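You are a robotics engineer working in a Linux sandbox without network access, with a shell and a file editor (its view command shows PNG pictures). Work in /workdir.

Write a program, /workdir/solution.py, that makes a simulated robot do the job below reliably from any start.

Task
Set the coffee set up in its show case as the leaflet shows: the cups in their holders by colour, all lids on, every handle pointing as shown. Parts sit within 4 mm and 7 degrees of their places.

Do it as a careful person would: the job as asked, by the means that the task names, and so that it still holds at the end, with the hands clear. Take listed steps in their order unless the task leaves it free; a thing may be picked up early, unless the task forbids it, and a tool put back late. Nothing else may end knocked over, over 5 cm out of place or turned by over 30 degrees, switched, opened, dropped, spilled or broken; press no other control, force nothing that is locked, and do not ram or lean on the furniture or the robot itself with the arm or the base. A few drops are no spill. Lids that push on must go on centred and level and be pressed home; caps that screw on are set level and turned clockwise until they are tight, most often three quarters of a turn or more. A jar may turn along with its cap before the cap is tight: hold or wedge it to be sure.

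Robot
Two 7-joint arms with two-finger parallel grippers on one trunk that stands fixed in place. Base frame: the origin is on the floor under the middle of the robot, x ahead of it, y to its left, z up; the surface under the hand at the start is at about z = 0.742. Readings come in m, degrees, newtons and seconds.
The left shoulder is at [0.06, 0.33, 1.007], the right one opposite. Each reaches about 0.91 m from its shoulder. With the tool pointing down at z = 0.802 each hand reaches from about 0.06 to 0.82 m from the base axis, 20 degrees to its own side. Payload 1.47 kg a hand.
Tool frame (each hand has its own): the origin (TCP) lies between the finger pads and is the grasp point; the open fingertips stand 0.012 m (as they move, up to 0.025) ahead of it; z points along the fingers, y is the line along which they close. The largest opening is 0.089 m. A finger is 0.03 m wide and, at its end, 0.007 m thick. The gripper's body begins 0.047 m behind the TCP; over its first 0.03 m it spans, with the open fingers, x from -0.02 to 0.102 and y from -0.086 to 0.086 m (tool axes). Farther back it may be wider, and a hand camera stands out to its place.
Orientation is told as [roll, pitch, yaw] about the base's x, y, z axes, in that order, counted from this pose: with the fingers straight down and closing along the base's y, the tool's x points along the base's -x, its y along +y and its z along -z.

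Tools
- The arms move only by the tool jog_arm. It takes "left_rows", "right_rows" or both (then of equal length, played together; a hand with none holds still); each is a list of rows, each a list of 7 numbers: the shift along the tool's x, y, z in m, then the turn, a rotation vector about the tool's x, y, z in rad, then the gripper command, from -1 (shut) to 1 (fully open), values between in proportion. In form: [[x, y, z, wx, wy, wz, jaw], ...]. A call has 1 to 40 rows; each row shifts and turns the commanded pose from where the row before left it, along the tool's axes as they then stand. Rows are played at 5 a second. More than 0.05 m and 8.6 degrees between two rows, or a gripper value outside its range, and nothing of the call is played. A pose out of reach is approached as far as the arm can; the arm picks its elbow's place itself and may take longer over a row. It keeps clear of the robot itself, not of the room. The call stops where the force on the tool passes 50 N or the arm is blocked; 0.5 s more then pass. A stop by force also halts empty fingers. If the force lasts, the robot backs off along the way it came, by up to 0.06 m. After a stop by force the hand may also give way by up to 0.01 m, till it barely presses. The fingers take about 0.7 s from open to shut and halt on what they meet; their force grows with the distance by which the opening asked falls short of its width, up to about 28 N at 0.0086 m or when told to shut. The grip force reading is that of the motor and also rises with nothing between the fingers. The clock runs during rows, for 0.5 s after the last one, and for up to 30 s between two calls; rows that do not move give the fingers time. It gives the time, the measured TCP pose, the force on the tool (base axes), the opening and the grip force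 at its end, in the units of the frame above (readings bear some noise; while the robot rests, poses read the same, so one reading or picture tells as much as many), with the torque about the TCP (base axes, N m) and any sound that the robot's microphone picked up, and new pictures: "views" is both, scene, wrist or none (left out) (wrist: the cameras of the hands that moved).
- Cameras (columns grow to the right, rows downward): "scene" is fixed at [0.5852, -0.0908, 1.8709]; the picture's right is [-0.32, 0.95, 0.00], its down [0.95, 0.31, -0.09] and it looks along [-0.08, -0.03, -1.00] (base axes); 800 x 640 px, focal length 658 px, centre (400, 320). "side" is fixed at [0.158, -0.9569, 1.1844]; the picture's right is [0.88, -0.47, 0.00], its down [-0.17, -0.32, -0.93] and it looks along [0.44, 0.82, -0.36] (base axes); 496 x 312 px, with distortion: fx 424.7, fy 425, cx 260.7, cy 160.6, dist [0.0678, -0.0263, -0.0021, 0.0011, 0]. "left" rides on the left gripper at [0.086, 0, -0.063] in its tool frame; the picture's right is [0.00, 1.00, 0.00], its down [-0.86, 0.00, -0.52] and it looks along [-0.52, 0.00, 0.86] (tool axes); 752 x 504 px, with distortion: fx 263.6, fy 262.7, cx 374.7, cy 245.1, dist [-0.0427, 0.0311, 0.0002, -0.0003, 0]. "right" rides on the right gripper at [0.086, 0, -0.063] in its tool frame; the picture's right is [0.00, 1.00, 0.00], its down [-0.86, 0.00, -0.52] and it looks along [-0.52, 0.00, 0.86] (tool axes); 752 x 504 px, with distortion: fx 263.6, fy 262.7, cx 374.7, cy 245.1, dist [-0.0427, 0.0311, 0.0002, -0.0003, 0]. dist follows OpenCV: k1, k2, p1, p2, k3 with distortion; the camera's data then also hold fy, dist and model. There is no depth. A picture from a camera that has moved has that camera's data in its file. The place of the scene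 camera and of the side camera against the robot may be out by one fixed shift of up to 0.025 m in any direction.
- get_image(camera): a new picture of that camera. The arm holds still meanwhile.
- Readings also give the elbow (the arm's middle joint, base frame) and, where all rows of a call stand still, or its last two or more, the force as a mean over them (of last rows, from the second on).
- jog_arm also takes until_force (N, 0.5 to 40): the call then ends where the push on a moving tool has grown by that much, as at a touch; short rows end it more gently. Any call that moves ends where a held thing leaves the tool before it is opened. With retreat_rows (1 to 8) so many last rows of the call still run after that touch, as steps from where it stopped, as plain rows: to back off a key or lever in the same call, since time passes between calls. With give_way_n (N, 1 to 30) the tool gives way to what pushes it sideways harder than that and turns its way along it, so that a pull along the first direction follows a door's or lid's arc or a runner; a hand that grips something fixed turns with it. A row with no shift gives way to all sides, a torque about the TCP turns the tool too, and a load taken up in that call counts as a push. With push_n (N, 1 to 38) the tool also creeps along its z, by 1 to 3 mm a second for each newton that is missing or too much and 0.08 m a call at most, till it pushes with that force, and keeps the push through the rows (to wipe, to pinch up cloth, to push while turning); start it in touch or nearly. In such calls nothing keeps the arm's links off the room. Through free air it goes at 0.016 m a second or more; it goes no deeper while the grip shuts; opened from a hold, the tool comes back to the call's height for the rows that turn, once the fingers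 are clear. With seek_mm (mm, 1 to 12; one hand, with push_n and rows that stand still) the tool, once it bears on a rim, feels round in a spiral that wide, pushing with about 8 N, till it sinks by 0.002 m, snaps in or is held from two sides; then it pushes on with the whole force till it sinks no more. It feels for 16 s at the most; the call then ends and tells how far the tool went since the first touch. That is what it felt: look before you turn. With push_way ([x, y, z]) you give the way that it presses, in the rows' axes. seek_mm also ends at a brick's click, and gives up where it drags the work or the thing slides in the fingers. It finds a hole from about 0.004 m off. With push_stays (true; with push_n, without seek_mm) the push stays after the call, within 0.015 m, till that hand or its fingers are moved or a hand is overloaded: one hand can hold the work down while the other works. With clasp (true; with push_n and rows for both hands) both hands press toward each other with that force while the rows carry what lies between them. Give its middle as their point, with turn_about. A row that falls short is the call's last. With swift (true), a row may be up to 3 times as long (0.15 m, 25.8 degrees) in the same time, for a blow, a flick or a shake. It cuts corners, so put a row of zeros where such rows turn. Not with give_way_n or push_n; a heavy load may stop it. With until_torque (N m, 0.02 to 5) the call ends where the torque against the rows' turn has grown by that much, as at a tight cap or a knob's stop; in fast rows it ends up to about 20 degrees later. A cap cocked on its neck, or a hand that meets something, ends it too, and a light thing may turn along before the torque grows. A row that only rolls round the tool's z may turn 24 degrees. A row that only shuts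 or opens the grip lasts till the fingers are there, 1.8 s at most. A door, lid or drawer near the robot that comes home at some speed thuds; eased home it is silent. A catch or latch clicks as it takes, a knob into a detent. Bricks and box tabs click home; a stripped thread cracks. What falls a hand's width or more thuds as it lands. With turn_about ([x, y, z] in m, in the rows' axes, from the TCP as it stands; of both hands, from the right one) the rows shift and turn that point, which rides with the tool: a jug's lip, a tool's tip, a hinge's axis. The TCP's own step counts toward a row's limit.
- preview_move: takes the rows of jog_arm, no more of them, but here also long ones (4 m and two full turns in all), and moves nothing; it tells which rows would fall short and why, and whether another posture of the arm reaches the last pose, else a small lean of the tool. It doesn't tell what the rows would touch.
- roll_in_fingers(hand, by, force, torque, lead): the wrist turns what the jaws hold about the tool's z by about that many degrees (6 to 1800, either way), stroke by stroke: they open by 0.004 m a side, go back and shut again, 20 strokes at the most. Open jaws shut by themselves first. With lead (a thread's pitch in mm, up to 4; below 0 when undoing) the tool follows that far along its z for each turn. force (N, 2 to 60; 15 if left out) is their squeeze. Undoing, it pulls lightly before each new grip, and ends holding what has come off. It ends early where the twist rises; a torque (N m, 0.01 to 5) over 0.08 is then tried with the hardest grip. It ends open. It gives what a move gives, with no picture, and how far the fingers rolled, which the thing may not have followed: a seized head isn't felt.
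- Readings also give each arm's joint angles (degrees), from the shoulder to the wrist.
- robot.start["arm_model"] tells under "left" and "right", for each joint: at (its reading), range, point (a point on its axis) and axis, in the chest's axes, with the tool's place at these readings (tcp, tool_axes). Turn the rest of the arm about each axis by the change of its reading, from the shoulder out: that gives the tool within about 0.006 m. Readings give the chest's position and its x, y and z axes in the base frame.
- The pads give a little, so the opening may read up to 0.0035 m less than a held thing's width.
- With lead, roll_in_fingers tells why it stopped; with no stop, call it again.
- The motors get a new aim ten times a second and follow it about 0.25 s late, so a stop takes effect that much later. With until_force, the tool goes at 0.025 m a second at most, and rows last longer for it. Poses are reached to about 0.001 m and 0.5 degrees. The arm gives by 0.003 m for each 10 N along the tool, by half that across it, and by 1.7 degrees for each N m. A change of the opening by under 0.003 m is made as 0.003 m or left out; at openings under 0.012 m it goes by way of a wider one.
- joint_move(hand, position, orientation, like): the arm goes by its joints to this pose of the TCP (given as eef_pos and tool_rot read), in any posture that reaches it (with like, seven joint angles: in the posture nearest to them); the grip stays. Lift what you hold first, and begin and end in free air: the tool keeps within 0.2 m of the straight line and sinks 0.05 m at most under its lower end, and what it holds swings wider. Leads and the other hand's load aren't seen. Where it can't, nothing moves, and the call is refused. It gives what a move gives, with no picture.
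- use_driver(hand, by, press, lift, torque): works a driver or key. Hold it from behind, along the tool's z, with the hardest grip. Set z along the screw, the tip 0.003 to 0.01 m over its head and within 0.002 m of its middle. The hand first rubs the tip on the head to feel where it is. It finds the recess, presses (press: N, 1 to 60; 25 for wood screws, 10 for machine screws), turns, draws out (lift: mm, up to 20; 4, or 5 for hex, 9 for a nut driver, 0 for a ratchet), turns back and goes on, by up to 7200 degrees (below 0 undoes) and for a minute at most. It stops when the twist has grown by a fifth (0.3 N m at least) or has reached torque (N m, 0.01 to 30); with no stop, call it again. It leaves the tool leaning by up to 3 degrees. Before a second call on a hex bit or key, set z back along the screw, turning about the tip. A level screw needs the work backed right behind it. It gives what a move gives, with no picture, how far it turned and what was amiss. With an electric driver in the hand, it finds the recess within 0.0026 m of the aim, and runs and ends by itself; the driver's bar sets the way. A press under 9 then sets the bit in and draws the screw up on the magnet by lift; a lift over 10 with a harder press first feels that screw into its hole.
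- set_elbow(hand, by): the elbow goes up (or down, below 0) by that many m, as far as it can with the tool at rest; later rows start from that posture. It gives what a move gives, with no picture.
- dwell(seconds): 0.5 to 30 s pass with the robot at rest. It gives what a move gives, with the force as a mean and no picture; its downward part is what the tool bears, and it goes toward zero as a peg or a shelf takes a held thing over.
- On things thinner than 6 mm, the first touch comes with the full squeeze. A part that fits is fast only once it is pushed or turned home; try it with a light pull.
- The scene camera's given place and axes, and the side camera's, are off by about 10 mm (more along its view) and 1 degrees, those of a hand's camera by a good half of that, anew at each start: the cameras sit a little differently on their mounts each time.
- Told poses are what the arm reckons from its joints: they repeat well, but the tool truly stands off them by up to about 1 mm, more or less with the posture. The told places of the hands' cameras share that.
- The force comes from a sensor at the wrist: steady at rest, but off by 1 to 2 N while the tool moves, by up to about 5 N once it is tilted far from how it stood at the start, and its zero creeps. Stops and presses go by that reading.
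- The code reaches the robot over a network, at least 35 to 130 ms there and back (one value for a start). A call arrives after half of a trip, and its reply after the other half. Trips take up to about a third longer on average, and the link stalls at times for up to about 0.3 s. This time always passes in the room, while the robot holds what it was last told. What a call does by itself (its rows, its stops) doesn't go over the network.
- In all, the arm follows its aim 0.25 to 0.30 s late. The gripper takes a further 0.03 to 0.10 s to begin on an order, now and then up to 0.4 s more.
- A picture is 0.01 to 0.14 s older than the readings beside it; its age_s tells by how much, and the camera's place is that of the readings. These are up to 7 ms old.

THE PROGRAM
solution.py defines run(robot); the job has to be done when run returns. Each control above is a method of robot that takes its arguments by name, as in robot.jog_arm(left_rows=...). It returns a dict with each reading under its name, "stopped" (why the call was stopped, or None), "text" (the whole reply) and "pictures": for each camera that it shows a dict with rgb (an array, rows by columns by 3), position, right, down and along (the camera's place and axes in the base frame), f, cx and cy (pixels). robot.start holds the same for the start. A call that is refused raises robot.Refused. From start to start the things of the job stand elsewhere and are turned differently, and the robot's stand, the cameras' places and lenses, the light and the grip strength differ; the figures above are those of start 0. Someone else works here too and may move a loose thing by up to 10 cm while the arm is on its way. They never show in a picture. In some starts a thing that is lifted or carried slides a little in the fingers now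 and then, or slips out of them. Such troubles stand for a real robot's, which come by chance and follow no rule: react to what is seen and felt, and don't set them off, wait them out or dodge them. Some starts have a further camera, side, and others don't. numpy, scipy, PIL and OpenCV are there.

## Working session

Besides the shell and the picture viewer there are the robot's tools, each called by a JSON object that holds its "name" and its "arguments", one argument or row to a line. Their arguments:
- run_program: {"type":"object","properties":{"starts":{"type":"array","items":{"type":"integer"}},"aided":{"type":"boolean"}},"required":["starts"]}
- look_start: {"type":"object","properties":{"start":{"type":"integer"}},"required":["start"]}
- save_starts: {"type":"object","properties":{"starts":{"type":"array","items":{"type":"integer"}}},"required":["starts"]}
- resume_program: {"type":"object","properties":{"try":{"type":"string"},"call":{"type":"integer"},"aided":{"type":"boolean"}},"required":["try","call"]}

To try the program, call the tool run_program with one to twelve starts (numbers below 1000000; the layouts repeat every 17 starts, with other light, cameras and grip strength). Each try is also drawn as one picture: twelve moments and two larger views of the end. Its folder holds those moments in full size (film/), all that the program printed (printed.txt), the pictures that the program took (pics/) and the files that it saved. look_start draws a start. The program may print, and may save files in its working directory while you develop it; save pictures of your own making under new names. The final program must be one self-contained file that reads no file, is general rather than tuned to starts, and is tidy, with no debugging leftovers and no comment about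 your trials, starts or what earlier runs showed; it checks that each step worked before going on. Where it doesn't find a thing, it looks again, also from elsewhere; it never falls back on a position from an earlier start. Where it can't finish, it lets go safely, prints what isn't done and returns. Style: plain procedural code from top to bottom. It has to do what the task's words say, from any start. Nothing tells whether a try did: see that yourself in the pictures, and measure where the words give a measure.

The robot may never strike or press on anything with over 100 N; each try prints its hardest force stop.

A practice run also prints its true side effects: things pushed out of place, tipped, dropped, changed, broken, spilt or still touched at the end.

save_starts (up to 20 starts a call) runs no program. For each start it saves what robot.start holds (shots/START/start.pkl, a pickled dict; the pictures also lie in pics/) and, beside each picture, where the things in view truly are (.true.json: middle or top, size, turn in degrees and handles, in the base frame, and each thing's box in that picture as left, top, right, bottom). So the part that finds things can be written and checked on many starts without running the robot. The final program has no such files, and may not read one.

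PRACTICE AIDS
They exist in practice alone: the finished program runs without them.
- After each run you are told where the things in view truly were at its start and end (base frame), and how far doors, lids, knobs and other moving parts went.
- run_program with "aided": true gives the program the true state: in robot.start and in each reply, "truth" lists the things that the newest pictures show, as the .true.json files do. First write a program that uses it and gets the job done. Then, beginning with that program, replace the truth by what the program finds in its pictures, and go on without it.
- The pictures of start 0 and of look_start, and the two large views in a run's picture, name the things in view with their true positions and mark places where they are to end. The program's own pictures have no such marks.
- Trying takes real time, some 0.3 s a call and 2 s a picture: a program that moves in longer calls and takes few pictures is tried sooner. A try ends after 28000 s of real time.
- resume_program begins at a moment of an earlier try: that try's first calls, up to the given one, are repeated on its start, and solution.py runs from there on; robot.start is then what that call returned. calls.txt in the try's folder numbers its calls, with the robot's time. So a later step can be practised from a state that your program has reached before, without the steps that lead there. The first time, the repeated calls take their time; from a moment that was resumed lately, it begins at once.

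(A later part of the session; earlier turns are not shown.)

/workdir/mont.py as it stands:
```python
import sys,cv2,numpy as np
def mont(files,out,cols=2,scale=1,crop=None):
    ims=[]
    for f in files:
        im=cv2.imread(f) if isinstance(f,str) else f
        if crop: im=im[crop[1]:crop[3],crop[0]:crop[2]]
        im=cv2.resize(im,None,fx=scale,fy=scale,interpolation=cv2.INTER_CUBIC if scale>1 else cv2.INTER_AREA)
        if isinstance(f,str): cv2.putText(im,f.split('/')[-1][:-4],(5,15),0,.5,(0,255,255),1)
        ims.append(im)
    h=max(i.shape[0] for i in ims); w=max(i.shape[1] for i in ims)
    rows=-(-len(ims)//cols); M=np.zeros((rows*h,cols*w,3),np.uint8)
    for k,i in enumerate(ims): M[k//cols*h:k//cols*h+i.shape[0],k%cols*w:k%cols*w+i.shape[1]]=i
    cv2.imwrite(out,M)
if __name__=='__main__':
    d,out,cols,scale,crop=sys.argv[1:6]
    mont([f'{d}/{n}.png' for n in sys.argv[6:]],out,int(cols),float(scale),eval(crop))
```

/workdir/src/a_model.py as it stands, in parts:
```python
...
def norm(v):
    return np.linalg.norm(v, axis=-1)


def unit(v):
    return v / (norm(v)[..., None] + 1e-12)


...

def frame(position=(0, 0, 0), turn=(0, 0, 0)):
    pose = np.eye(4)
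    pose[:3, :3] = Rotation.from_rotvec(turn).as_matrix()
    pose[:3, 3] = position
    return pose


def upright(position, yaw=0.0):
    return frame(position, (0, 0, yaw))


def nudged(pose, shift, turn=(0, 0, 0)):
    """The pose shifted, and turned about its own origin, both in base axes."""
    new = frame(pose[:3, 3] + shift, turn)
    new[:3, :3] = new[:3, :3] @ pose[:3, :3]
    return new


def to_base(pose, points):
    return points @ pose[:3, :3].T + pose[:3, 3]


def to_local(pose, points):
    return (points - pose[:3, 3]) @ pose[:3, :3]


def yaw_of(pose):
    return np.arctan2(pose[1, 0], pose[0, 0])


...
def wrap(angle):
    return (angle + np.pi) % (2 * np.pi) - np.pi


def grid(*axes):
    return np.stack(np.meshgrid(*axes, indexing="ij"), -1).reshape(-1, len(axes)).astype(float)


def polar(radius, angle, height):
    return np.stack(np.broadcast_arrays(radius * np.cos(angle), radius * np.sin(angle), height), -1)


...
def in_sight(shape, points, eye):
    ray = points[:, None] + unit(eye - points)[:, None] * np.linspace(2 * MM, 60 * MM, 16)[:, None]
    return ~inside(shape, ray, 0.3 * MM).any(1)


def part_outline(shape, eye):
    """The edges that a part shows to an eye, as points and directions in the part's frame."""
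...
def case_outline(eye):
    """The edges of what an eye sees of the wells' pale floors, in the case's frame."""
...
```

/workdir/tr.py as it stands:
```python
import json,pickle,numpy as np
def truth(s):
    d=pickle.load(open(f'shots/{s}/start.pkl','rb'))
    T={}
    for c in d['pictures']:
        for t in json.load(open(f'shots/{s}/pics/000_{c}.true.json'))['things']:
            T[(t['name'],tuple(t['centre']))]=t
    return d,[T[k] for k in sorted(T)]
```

View /workdir/v/a.jpg

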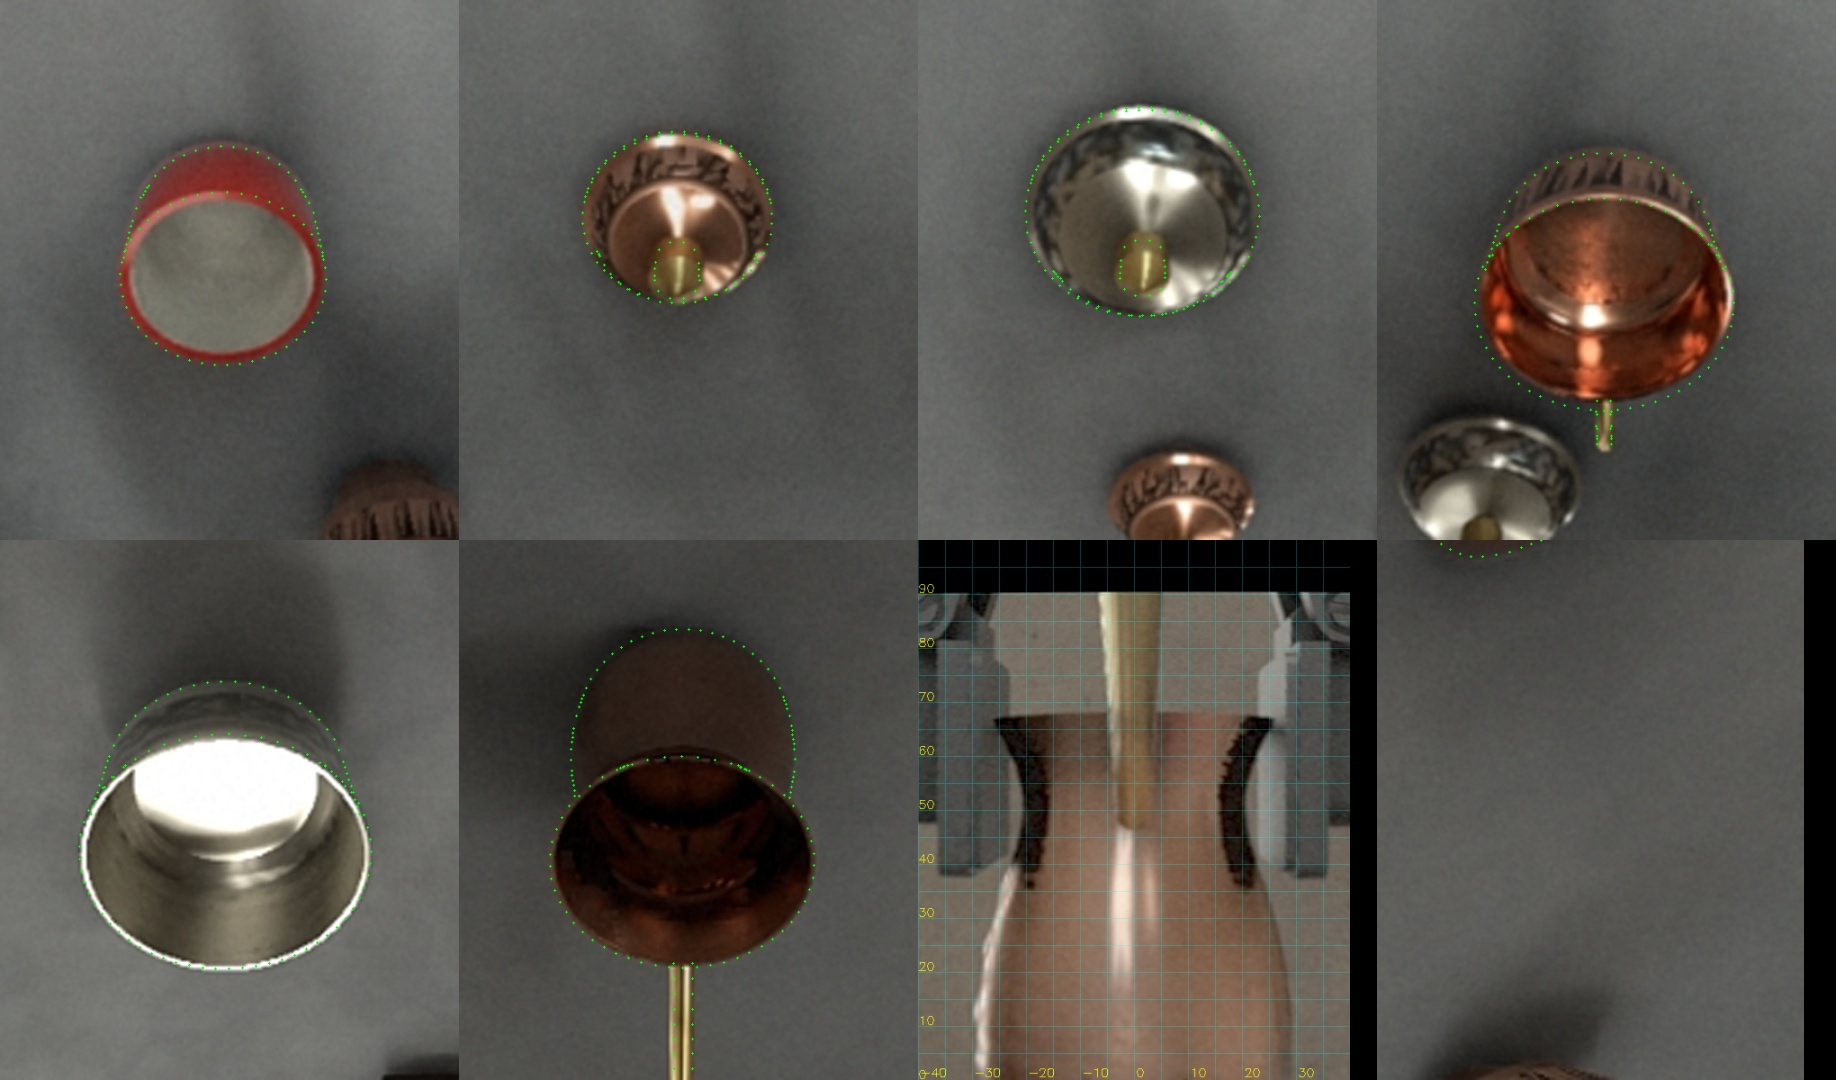

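```bash
cd /workdir; cat > src/b_hand.py <<'E'
# ---------------------------------------------------------------- the hand and the arm
FULL_OPENING = 88.7 * MM
TOOL_DOWN = np.diag([-1.0, 1.0, -1.0, 1.0])
SHOULDERS = {"left": np.array([0.06, 0.33, 1.007]), "right": np.array([0.06, -0.33, 1.007])}
UPPER_ARM, FOREARM, WRIST_SIDE, WRIST_BACK = 0.2977, 0.3512, 0.076, 0.247
UPPER_ARM_KINK, FOREARM_KINK = np.radians([10.16, 12.75])


def fingertip(opening):
    """How far the fingertips stand ahead of the TCP; the fingers swing on 55 mm links."""
    return np.sqrt(0.055 ** 2 - (opening / 2 - 0.0089) ** 2) - 0.030


def hand_boxes(opening):
    """Low and high corners of the hand's +y half: pad, finger, knuckle, body, camera, wrist."""
    y, tip = opening / 2, fingertip(opening)
    return np.array([[(-0.015, y, tip - 0.055), (0.015, y + 0.007, tip)],
                     [(-0.009, y, tip - 0.055), (0.009, y + 0.014, tip - 0.008)],
                     [(-0.018, y * 0.6, tip - 0.075), (0.018, y + 0.028, tip - 0.048)],
                     [(-0.025, 0, -0.150), (0.025, 0.086, -0.047)],
                     [(0, 0, -0.090), (0.105, 0.025, -0.047)],
                     [(-0.050, 0, -0.300), (0.050, 0.055, -0.077)]])


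def box_corners(boxes):
    half = np.array([grid(*box.T) for box in boxes])
    return np.concatenate([half, half * (1, -1, 1)])


def posture(hand, tools):
    """For tool poses: the elbow-up joint angles, the stretch left to the arm and the wrist's place."""
    x, z = tools[..., :3, 0], tools[..., :3, 2]
    heel = tools[..., :3, 3] - WRIST_BACK * z - SHOULDERS[hand]
    forearm = unit(heel * (1, 1, 0))
    for _ in range(8):
        wrist = heel - WRIST_SIDE * unit(forearm - dot(forearm, z)[..., None] * z)
        span = np.clip(norm(wrist), 0.1, UPPER_ARM + FOREARM - 1e-6)
        heading, rise = np.arctan2(wrist[..., 1], wrist[..., 0]), np.arcsin(unit(wrist)[..., 2])
        at_shoulder = np.arccos((UPPER_ARM ** 2 + span ** 2 - FOREARM ** 2) / (2 * UPPER_ARM * span))
        at_wrist = np.arccos((FOREARM ** 2 + span ** 2 - UPPER_ARM ** 2) / (2 * FOREARM * span))
        slope = rise - at_wrist - FOREARM_KINK
        forearm = polar(np.cos(slope), heading, np.sin(slope))
    side = unit(forearm - dot(forearm, z)[..., None] * z)
    elbow_axis, wrist_axis = polar(1, heading + np.pi / 2, 0), np.cross(side, z)
    mirror = 1 if hand == "right" else -1
    angles = [mirror * heading, np.pi / 2 - rise - at_shoulder - UPPER_ARM_KINK, 0 * heading,
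              at_shoulder + at_wrist + UPPER_ARM_KINK + FOREARM_KINK,
              mirror * np.arctan2(dot(np.cross(elbow_axis, wrist_axis), forearm), dot(elbow_axis, wrist_axis)),
              np.arccos(np.clip(dot(forearm, z), -1, 1)),
              mirror * np.arctan2(dot(np.cross(side, x), z), dot(side, x))]
    return np.degrees(np.stack(angles, -1)), UPPER_ARM + FOREARM - norm(wrist), wrist + SHOULDERS[hand]


E
cat > src/c_vision.py <<'E'
# ---------------------------------------------------------------- pictures
# Hue and its spread in degrees, and the least saturation, with the table taken as neutral.
HUES = {"copper": (30, 22, 0.13), "brass": (70, 20, 0.25), "red": (2, 16, 0.25), "green": (152, 35, 0.15),
        "blue": (-126, 30, 0.2), "velvet": (-5, 20, 0.45)}


def project(view, points):
    local = to_local(view["pose"], points)
    x, y = (np.clip(local[..., i] / np.maximum(local[..., 2], 1e-3), -2, 2) for i in (0, 1))
    k1, k2, p1, p2, k3 = view["dist"]
    r2 = x * x + y * y
    radial = 1 + r2 * (k1 + r2 * (k2 + r2 * k3))
    bent = (x * radial + 2 * p1 * x * y + p2 * (r2 + 2 * x * x), y * radial + 2 * p2 * x * y + p1 * (r2 + 2 * y * y))
    return np.stack(bent, -1) * view["focal"] + view["centre"]


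def on_level(view, pixels, height):
    """Where the rays through these pixels meet a level plane."""
    flat = (np.reshape(pixels, (-1, 1, 2)) - view["centre"]) / view["focal"]
    flat = cv2.undistortPoints(flat, np.eye(3), view["dist"])[:, 0]
    rays, eye = np.c_[flat, np.ones(len(flat))] @ view["pose"][:3, :3].T, view["pose"][:3, 3]
    return eye + rays * (height - eye[2]) / np.minimum(rays[:, 2:], -1e-3)


def lookup(image, pixels):
    column = np.clip(np.rint(pixels[..., 0]).astype(int), 0, image.shape[1] - 1)
    row = np.clip(np.rint(pixels[..., 1]).astype(int), 0, image.shape[0] - 1)
    return image[row, column]


def blur(image, sigma):
    return cv2.GaussianBlur(image, (0, 0), sigma)


def make_view(picture, correction, table):
    """A picture with its corrected camera, its edges, its colours and the pixels that can be trusted."""
    axes = np.array([picture[key] for key in ("right", "down", "along")]).T
    told = frame(picture["position"], Rotation.from_matrix(axes).as_rotvec())
    view = dict(told=told, pose=told @ correction, focal=np.array([picture["f"], picture.get("fy", picture["f"])]),
                centre=np.array([picture["cx"], picture["cy"]]), dist=np.array(picture.get("dist", np.zeros(5)), float))
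    rgb = np.asarray(picture["rgb"], np.float32)
    red, green, blue = np.log(blur(rgb, 0.7) + 10).transpose(2, 0, 1)
    chroma = np.dstack([red - green, green - blue])
    view["light"] = (red + green + blue) / 3
    view["free"] = np.pad(np.ones(np.subtract(rgb.shape[:2], 6), np.uint8), 3)

    tone = np.dstack([view["light"], 2 * blur(chroma, 0.6)])
    dx, dy = cv2.Scharr(tone, -1, 1, 0) / 32, cv2.Scharr(tone, -1, 0, 1) / 32
    view["energy"] = dot(dx, dx) + dot(dy, dy)
    view["grain"] = np.dstack([dot(dx, dx) - dot(dy, dy), 2 * dot(dx, dy)])
    noise = max(6 * np.median(view["energy"]), 0.03 ** 2)
    view["edges"] = view["grain"] / (view["energy"] + noise)[..., None]

    pixels = project(view, grid(np.arange(0.3, 0.9, 0.01), np.arange(-0.7, 0.35, 0.01), [table]))
    pixels = pixels[lookup(view["free"], pixels) > 0]
    samples = lookup(chroma, pixels) if len(pixels) > 50 else chroma[::8, ::8].reshape(-1, 2)
    pale = samples[norm(samples) <= max(0.35, np.percentile(norm(samples), 10))]
    chroma = chroma - np.median(pale, 0)
    hue, saturation = np.arctan2(chroma[..., 1], chroma[..., 0]), norm(chroma)
    view["colours"] = {name: np.clip(2 * (1.3 - abs(wrap(hue - np.radians(middle))) / np.radians(spread)), 0, 1)
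                       * np.clip(2 * saturation / least - 1, 0, 1) for name, (middle, spread, least) in HUES.items()}
    view["colours"]["grey"] = np.clip((0.36 - saturation) / 0.12, 0, 1)
    view["chroma"] = chroma
    return view


def without(view, clouds):
    """The view with the pixels that these bodies cover taken out."""
    free = view["free"].copy()
    for cloud in clouds:
        cloud = cloud[to_local(view["pose"], cloud)[:, 2] > 0.02]
        if len(cloud):
            hull = cv2.convexHull(np.rint(project(view, cloud)).astype(np.int32))
            cv2.fillConvexPoly(free, hull, 0)
            cv2.polylines(free, [hull], True, 0, 3)
    return dict(view, free=free)


def outline(view, kind, pose):
    """The edges of a part, or of the case's wells: places, pixels and unit normals in the picture."""
    eye = to_local(pose, view["pose"][:3, 3])
    points, ways = case_outline(eye) if kind == "case" else part_outline(SHAPES[kind], eye)
    points, ways = to_base(pose, points), ways @ pose[:3, :3].T
    pixels = project(view, points)
    return points, pixels, unit(project(view, points + 1e-4 * ways) - pixels)[:, ::-1] * (1, -1)


def doubled(normals):
    return np.stack([normals[:, 0] ** 2 - normals[:, 1] ** 2, 2 * normals[:, 0] * normals[:, 1]], -1)


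def match_edges(view, kind, pose, reach):
    """Pairs outline points with the picture's edges up to reach pixels away: places, edge pixels, normals, weights."""
    points, pixels, normals = outline(view, kind, pose)
    steps = np.arange(-reach - 0.5, reach + 0.6, 0.5)
    line = pixels[:, None] + steps[:, None] * normals[:, None]
    a, b = (map_coordinates(view["grain"][..., i], [line[..., 1], line[..., 0]], order=1) for i in (0, 1))
    turned = doubled(normals)
    strength = np.sqrt(np.maximum(a * turned[:, :1] + b * turned[:, 1:], 0))
    left, here, right = strength[:, :-2], strength[:, 1:-1], strength[:, 2:]
    merit = (here >= left) * (here > right) * here / (here + 0.15) * np.exp(-(steps[1:-1] / reach) ** 2)
    best = (np.arange(len(points)), merit.argmax(1))
    left, here, right = left[best], here[best], right[best]
    offset = steps[best[1] + 1] + 0.25 * np.clip((right - left) / (abs(2 * here - left - right) + 1e-6), -1, 1)
    found = pixels + offset[:, None] * normals
    weight = (merit[best] > 0) * here ** 2 / (here ** 2 + 0.06 ** 2) * lookup(view["free"], pixels)
    return points, found, normals, weight * lookup(view["free"], found)


def fit(view, kind, pose, freedom, reaches=(4, 3, 2, 2)):
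    """Moves a pose onto the picture's edges; freedom is how unsure it is, in mm and degrees along the base's axes."""
    scale = np.r_[np.array(freedom[:3]) * MM, np.radians(freedom[3:])]
    pivot = UP * (0 if kind == "case" else SHAPES[kind]["grip"][0])
    moved = np.zeros(6)
    for reach in reaches:
        points, found, normals, weight = match_edges(view, kind, pose, reach)
        pixels, arms = project(view, points), points - to_base(pose, pivot)
        motions = [*np.eye(3)[:, None]] + [np.cross(axis, arms) for axis in np.eye(3)]
        slopes = np.stack([dot(project(view, points + 1e-4 * m) - pixels, normals) for m in motions], 1) * scale / 1e-4
        gaps, step = dot(found - pixels, normals), np.zeros(6)
        for width in (reach, reach / 2, reach / 3, reach / 3):
            trust = weight / (1 + ((gaps - slopes @ step) / width) ** 2)
            step = np.linalg.solve(slopes.T * trust @ slopes + np.eye(6), slopes.T @ (trust * gaps) - moved)
        moved += step
        pose = nudged(pose @ frame(pivot), *(step * scale).reshape(2, 3)) @ frame(-pivot)
    return pose


def likeness(view, kind, pose, shifts=np.zeros((1, 3))):
    """From 0 to 1, how well the picture shows this part at the pose, for each of the shifts."""
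    def mean(image, points, least, weigh=lambda values: values):
        pixels = project(view, points + shifts[:, None])
        free = lookup(view["free"], pixels)
        return (weigh(lookup(image, pixels)) * free).sum(1) / np.maximum(free.sum(1), least * len(points) + 1e-9)

    points, _, normals = outline(view, kind, pose)
    score = np.maximum(mean(view["edges"], points, 0.5, lambda values: dot(values, doubled(normals))), 0)
    skin, facing, colours = SHAPES[kind]["skin"]
    front = dot(unit(to_local(pose, view["pose"][:3, 3]) - skin), facing) > 0.3
    for colour in set(colours[front]):
        patch = skin[front & (colours == colour)]
        share = mean(view["colours"][colour], to_base(pose, patch[::1 + len(patch) // 30]), 0.3)
        least = 0.05 if colour == PARTS[kind]["colour"] else 0.4
        score = score * np.clip(least + share / 0.7, 0, 1)
    return score


def turn_to_handle(view, kind, pose):
    """The pose turned about its axis to where the picture shows the brass handle, and how clearly it does."""
    shape, eye = SHAPES[kind], to_local(pose, view["pose"][:3, 3])
    wire = shape["handle"][0]
    angles = np.radians(np.arange(0, 360, 1.0))
    points = polar(wire[:, 0], angles[:, None], wire[:, 2])
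    pixels = project(view, to_base(pose, points))
    seen = in_sight(shape, points.reshape(-1, 3), eye).reshape(len(angles), -1) * lookup(view["free"], pixels)
    brass = lookup(view["colours"]["brass"], pixels)
    thin = brass - (np.roll(brass, 12, 0) + np.roll(brass, -12, 0)) / 2
    score = (thin * seen).sum(1) / np.maximum(seen.sum(1), len(wire) / 2)
    score = sum(np.roll(score, k) * (3 - abs(k)) for k in range(-2, 3)) / 9
    return pose @ upright((0, 0, 0), angles[score.argmax()]), score.max()


def find_case(view, table):
    """The empty case's pose from its five wells in the red velvet, or None."""
    velvet = (view["colours"]["velvet"] > 0.5).astype(np.uint8)
    spots = []
    contours, family = cv2.findContours(velvet, cv2.RETR_CCOMP, cv2.CHAIN_APPROX_NONE)
    for contour, links in zip(contours, family[0] if contours else []):
        if links[3] >= 0 and len(contour) > 30:
            middle, radius = cv2.minEnclosingCircle(on_level(view, contour, table + VELVET)[:, :2].astype(np.float32))
            if 0.012 < radius < 0.04:
                spots.append(middle)
    spots = np.array(spots).reshape(-1, 2) @ (1, 1j)
    wells = WELLS[:, :2] @ (1, 1j)
    best, least = None, 0.045
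    for i, j, a, b in grid(range(len(spots)), range(len(spots)), range(5), range(5)).astype(int):
        if i != j and a < b:
            turn = np.exp(1j * np.angle((spots[j] - spots[i]) / (wells[b] - wells[a])))
            origin = (spots[i] + spots[j] - turn * (wells[a] + wells[b])) / 2
            misfit = np.minimum(abs((origin + turn * wells)[:, None] - spots).min(1), 0.025).sum()
            if misfit < least:
                best, least = upright((origin.real, origin.imag, table), np.angle(turn)), misfit
    return best


E
cat > dev/common.py <<'E'
import sys,glob,pickle,json,time
sys.path.insert(0,'/workdir')
from mont import mont
from tr import truth
for f in sorted(glob.glob('/workdir/src/[a-y]_*.py')): exec(compile(open(f).read(),f,'exec'))
np.set_printoptions(precision=2,suppress=True,linewidth=170)
exec(open('/workdir/dev/truthlib.py').read())
def draw(im,view,kind,pose,col=(0,255,0),k=1,o=(0,0)):
    for q in (outline(view,kind,pose)[1]-o+.5)*k-.5: cv2.circle(im,tuple(np.round(q).astype(int)),0 if k<2 else 1,col,-1)
def crop(rgb,view,kind,poses,size=300,text=''):
    px=outline(view,kind,poses[0])[1]; c=(px.min(0)+px.max(0))/2; r=max(np.ptp(px,axis=0))*.65; k=size/2/r; o=c-r
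    im=cv2.warpAffine(rgb[...,::-1],np.array([[k,0,(.5-o[0])*k-.5],[0,k,(.5-o[1])*k-.5]]),(size,size),flags=cv2.INTER_CUBIC)
    for p,col in zip(poses,[(0,255,0),(255,0,255),(255,255,0)]): draw(im,view,kind,p,col,k,o)
    cv2.putText(im,text,(2,12),0,.4,(0,255,255),1)
    return im
E
cat > dev/truthlib.py <<'E'
NAMES={'blue china cup':'blue cup','copper cup holder':'holder','copper cup lid':'cup lid','green china cup':'green cup','long-handled coffee pot':'pot','red china cup':'red cup','tinned bowl lid':'bowl lid','tinned sweet bowl':'bowl','velvet-lined show case':'case','coffee set leaflet':'leaflet'}
def true_things(T):
    out=[]
    for t in T or []:
        k=NAMES.get(t['name'])
        if not k: continue
        y=np.radians(t['yaw']); off={'holder':.0103,'pot':.0436}.get(k,0)
        z=(t['foot_top_z'][0]+t['foot_top_z'][1]-t['size'][2]+t['centre'][2]-t['size'][2]/2)/3
        out.append(dict(kind=k,pose=upright((t['centre'][0]-off*np.cos(y),t['centre'][1]-off*np.sin(y),z),y),tilt=t['tilt'],score=1.0,centre=np.array(t['centre'])))
    return out
E
cat > dev/t1.py <<'E'
exec(open('/workdir/dev/common.py').read())
from collections import defaultdict
H=defaultdict(list); Sc=defaultdict(list)
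for s in range(20):
    d,T=truth(s); T=true_things(T); case=[t for t in T if t['kind']=='case'][0]['pose']; tz=case[2,3]
    v=make_view(d['pictures']['scene'],np.eye(4),tz)
    if s==1: print('wall',on_level(v,[[225,75],[40,190]],0),case[:3,3])
    c=find_case(v,tz)
    # true camera from boxes
    B=json.load(open(f'shots/{s}/pics/000_scene.true.json'))['things']; B=[b for b in B if 'china' in b['name'] or 'tinned' in b['name'] or 'lid' in b['name']]
    P=np.array([b['centre'] for b in B]); U=np.array([[(b['box'][0]+b['box'][2])/2,(b['box'][1]+b['box'][3])/2] for b in B])
    f=least_squares(lambda x:np.r_[(project(dict(v,pose=v['told']@frame(x[:3],x[3:])),P)-U).ravel(),x*50],np.zeros(6),loss='soft_l1')
    v['pose']=v['told']@frame(f.x[:3],f.x[3:])
    print(s,None if c is None else ((c-case)[:2,3]*1e3,np.degrees(yaw_of(c)-yaw_of(case)).round(1)),f.x*1e3,np.sqrt(np.median(v['energy'])))
    for t in T:
        k=t['kind']
        if k not in SHAPES: continue
        sh=grid(np.arange(-.012,.013,.002),np.arange(-.012,.013,.002),[0])
        p=fit(v,k,nudged(t['pose'],sh[likeness(v,k,t['pose'],sh).argmax()]),(5,5,0,0,0,0))
        sc=likeness(v,k,p)[0]; Sc[k].append(sc)
        if sc>.3:
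            skin,facing,col=SHAPES[k]['skin']; fr=dot(unit(to_local(p,v['pose'][:3,3])-skin),facing)>.3
            for c in set(col[fr]): H[k,c]+=list(lookup(v['chroma'],project(v,to_base(p,skin[fr&(col==c)]))))
            if SHAPES[k]['wire']: H[k,'handle']+=list(lookup(v['chroma'],project(v,to_base(p,SHAPES[k]['handle'][0]))))
for k in Sc: print(k,np.sort(Sc[k]))
for k in sorted(H):
    c=np.array(H[k]); print(k[0],k[1],np.degrees(np.percentile(np.arctan2(c[:,1],c[:,0]),[10,25,50,75,90])).round(),np.percentile(norm(c),[10,25,50,75,90]))
E
time python3 dev/t1.py
```

```text
0 (array([4.58, 8.52]), np.float64(-0.1)) [ 16.21   8.84  22.35  12.81 -22.19  -0.98] 0.013668931
wall [[1.22 0.99 0.  ]
 [0.53 1.29 0.  ]] [ 0.65 -0.18  0.75]
1 (array([ 9.09, -3.92]), np.float64(0.1)) [-35.03  -0.26  20.8   -5.14  22.65   0.83] 0.010848647Traceback (most recent call last):
  File "/workdir/dev/t1.py", line 11, in <module>
    P=np.array([b['centre'] for b in B]); U=np.array([[(b['box'][0]+b['box'][2])/2,(b['box'][1]+b['box'][3])/2] for b in B])
                                                        ~^^^^^^^
KeyError: 'box'

real	0m1.382s
user	0m1.188s
sys	0m0.247s
```

```bash
cd /workdir; sed -i "s/B=\[b for b in B if 'china' in b\['name'\] or 'tinned' in b\['name'\] or 'lid' in b\['name'\]\]/B=[b for b in B if 'box' in b and ('china' in b['name'] or 'tinned' in b['name'] or 'lid' in b['name'])]/" dev/t1.py; time python3 dev/t1.py
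```

```text
0 (array([4.58, 8.52]), np.float64(-0.1)) [ 16.21   8.84  22.35  12.81 -22.19  -0.98] 0.013668931
wall [[1.22 0.99 0.  ]
 [0.53 1.29 0.  ]] [ 0.65 -0.18  0.75]
1 (array([ 9.09, -3.92]), np.float64(0.1)) [-35.03  -0.26  20.8   -5.14  22.65   0.83] 0.010848647
2 (array([-5.97, -5.26]), np.float64(0.8)) [-14.22   5.34   7.45   7.97   5.79  -5.74] 0.016451007
3 None [-5.03 -0.2  30.82 -8.67 -5.44 -7.02] 0.011934179
4 None [-11.8   -5.05  13.29  -8.37  20.77  -2.98] 0.010117967
5 None [ -8.38  -9.12   0.82   8.57  14.66 -24.38] 0.019045603
6 (array([-6.08, -4.07]), np.float64(-0.1)) [-12.62  13.08  17.73   8.72   3.02  -5.3 ] 0.010320945
7 None [ -3.13   4.91  -4.95 -10.32  19.96  -3.63] 0.01565078
8 None [ -1.28 -14.91  49.84 -12.01  -2.44   6.11] 0.019228065
9 (array([ -8.5 , -17.87]), np.float64(0.4)) [ 36.91  21.6   12.32   6.39 -20.22   7.05] 0.02069895
10 (array([  5.11, -26.08]), np.float64(-0.3)) [-58.7   31.66  10.08   8.04  35.54 -10.6 ] 0.008768711
11 None [-13.06 -13.47  27.39 -26.01  37.56 -21.09] 0.010006564
12 (array([-9.06, 28.75]), np.float64(-1.3)) [ -9.   -40.37  19.51 -62.95  29.05 -32.03] 0.01263726
13 (array([16.72, -6.13]), np.float64(-0.1)) [-36.34  -4.27  28.87 -12.6   17.02 -10.91] 0.014686339
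14 (array([-13.14,  -0.24]), np.float64(1.1)) [-28.1  -14.74  20.74  -4.06  16.92  -3.21] 0.008291423
15 None [-51.9    3.84  17.18  -9.54  39.52  -6.39] 0.010207711
16 (array([ 1.27, -7.76]), np.float64(1.0)) [ -9.4  -12.05  34.46  -4.36   7.4    3.56] 0.010232182
17 (array([ 2.36, 15.8 ]), np.float64(1.1)) [-6.94 -1.85  0.12 -5.47 14.52  7.01] 0.008997794
18 None [-33.62  14.09  20.76  -5.16  30.6  -12.68] 0.014598615
19 None [-13.72  -3.77  26.13 -15.88   2.69 -34.17] 0.0143178515
blue cup [0.   0.13 0.54 0.66 0.75 0.79 0.8  0.82 0.83 0.85 0.85 0.86 0.86 0.86 0.87 0.87 0.89 0.89 0.91 0.91]
holder [0.01 0.11 0.25 0.32 0.48 0.65 0.66 0.67 0.67 0.69 0.7  0.7  0.71 0.72 0.72 0.72 0.73 0.74 0.75 0.75 0.75 0.75 0.75 0.76 0.76 0.76 0.76 0.76 0.76 0.77 0.77 0.77 0.77
 0.77 0.77 0.78 0.78 0.78 0.78 0.78 0.78 0.78 0.79 0.79 0.79 0.79 0.79 0.79 0.8  0.8  0.8  0.8  0.8  0.8  0.81 0.81 0.82 0.82 0.82 0.82]
cup lid [0.   0.   0.01 0.01 0.13 0.17 0.29 0.34 0.57 0.6  0.7  0.7  0.7  0.7  0.71 0.73 0.74 0.74 0.74 0.74 0.74 0.75 0.75 0.75 0.76 0.76 0.77 0.77 0.78 0.78 0.78 0.78 0.78
 0.78 0.78 0.78 0.78 0.79 0.79 0.79 0.79 0.8  0.8  0.8  0.8  0.8  0.8  0.8  0.81 0.81 0.81 0.81 0.82 0.82 0.82 0.82 0.83 0.83 0.83 0.84]
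green cup [0.19 0.43 0.72 0.77 0.8  0.83 0.84 0.84 0.86 0.88 0.88 0.89 0.89 0.89 0.9  0.9  0.91 0.91 0.92 0.93]
pot [0.01 0.52 0.65 0.69 0.71 0.77 0.77 0.8  0.83 0.84 0.85 0.86 0.87 0.87 0.88 0.88 0.88 0.89 0.89 0.91]
red cup [0.   0.02 0.1  0.12 0.16 0.44 0.45 0.56 0.63 0.85 0.85 0.86 0.87 0.87 0.89 0.91 0.93 0.93 0.94 0.94]
bowl lid [0.17 0.24 0.64 0.65 0.65 0.69 0.69 0.71 0.71 0.71 0.72 0.72 0.73 0.74 0.74 0.75 0.76 0.76 0.78 0.8 ]
bowl [0.02 0.16 0.36 0.56 0.63 0.64 0.71 0.72 0.73 0.73 0.73 0.74 0.76 0.78 0.78 0.79 0.79 0.79 0.8  0.82]
blue cup blue [-119. -116. -112. -107. -103.] [0.08 0.14 0.29 0.43 0.5 ]
blue cup grey [-97.  59.  68.  72.  75.] [0.03 0.06 0.08 0.09 0.1 ]
bowl grey [58. 63. 67. 72. 95.] [0.03 0.06 0.1  0.13 0.15]
bowl lid brass [62. 66. 69. 70. 72.] [0.13 0.22 0.28 0.34 0.37]
bowl lid grey [39. 54. 62. 70. 87.] [0.03 0.05 0.08 0.13 0.17]
cup lid brass [54. 61. 65. 69. 71.] [0.2  0.28 0.37 0.43 0.49]
cup lid copper [27. 29. 32. 35. 42.] [0.14 0.24 0.32 0.39 0.45]
green cup green [120. 130. 137. 144. 147.] [0.09 0.15 0.25 0.42 0.54]
green cup grey [ 65.  69.  73.  91. 112.] [0.07 0.08 0.1  0.11 0.14]
holder copper [24. 28. 32. 34. 37.] [0.2  0.3  0.46 0.59 0.71]
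holder handle [53. 62. 67. 70. 75.] [0.17 0.22 0.27 0.32 0.41]
pot copper [17. 24. 28. 30. 33.] [0.23 0.29 0.33 0.6  0.75]
pot handle [55. 63. 68. 73. 82.] [0.07 0.15 0.24 0.33 0.42]
red cup grey [26. 41. 61. 69. 73.] [0.05 0.07 0.09 0.12 0.18]
red cup red [ 2.  5.  8. 11. 17.] [0.12 0.25 0.36 0.5  0.63]
real	0m4.157s
user	0m4.156s
sys	0m0.192s
```

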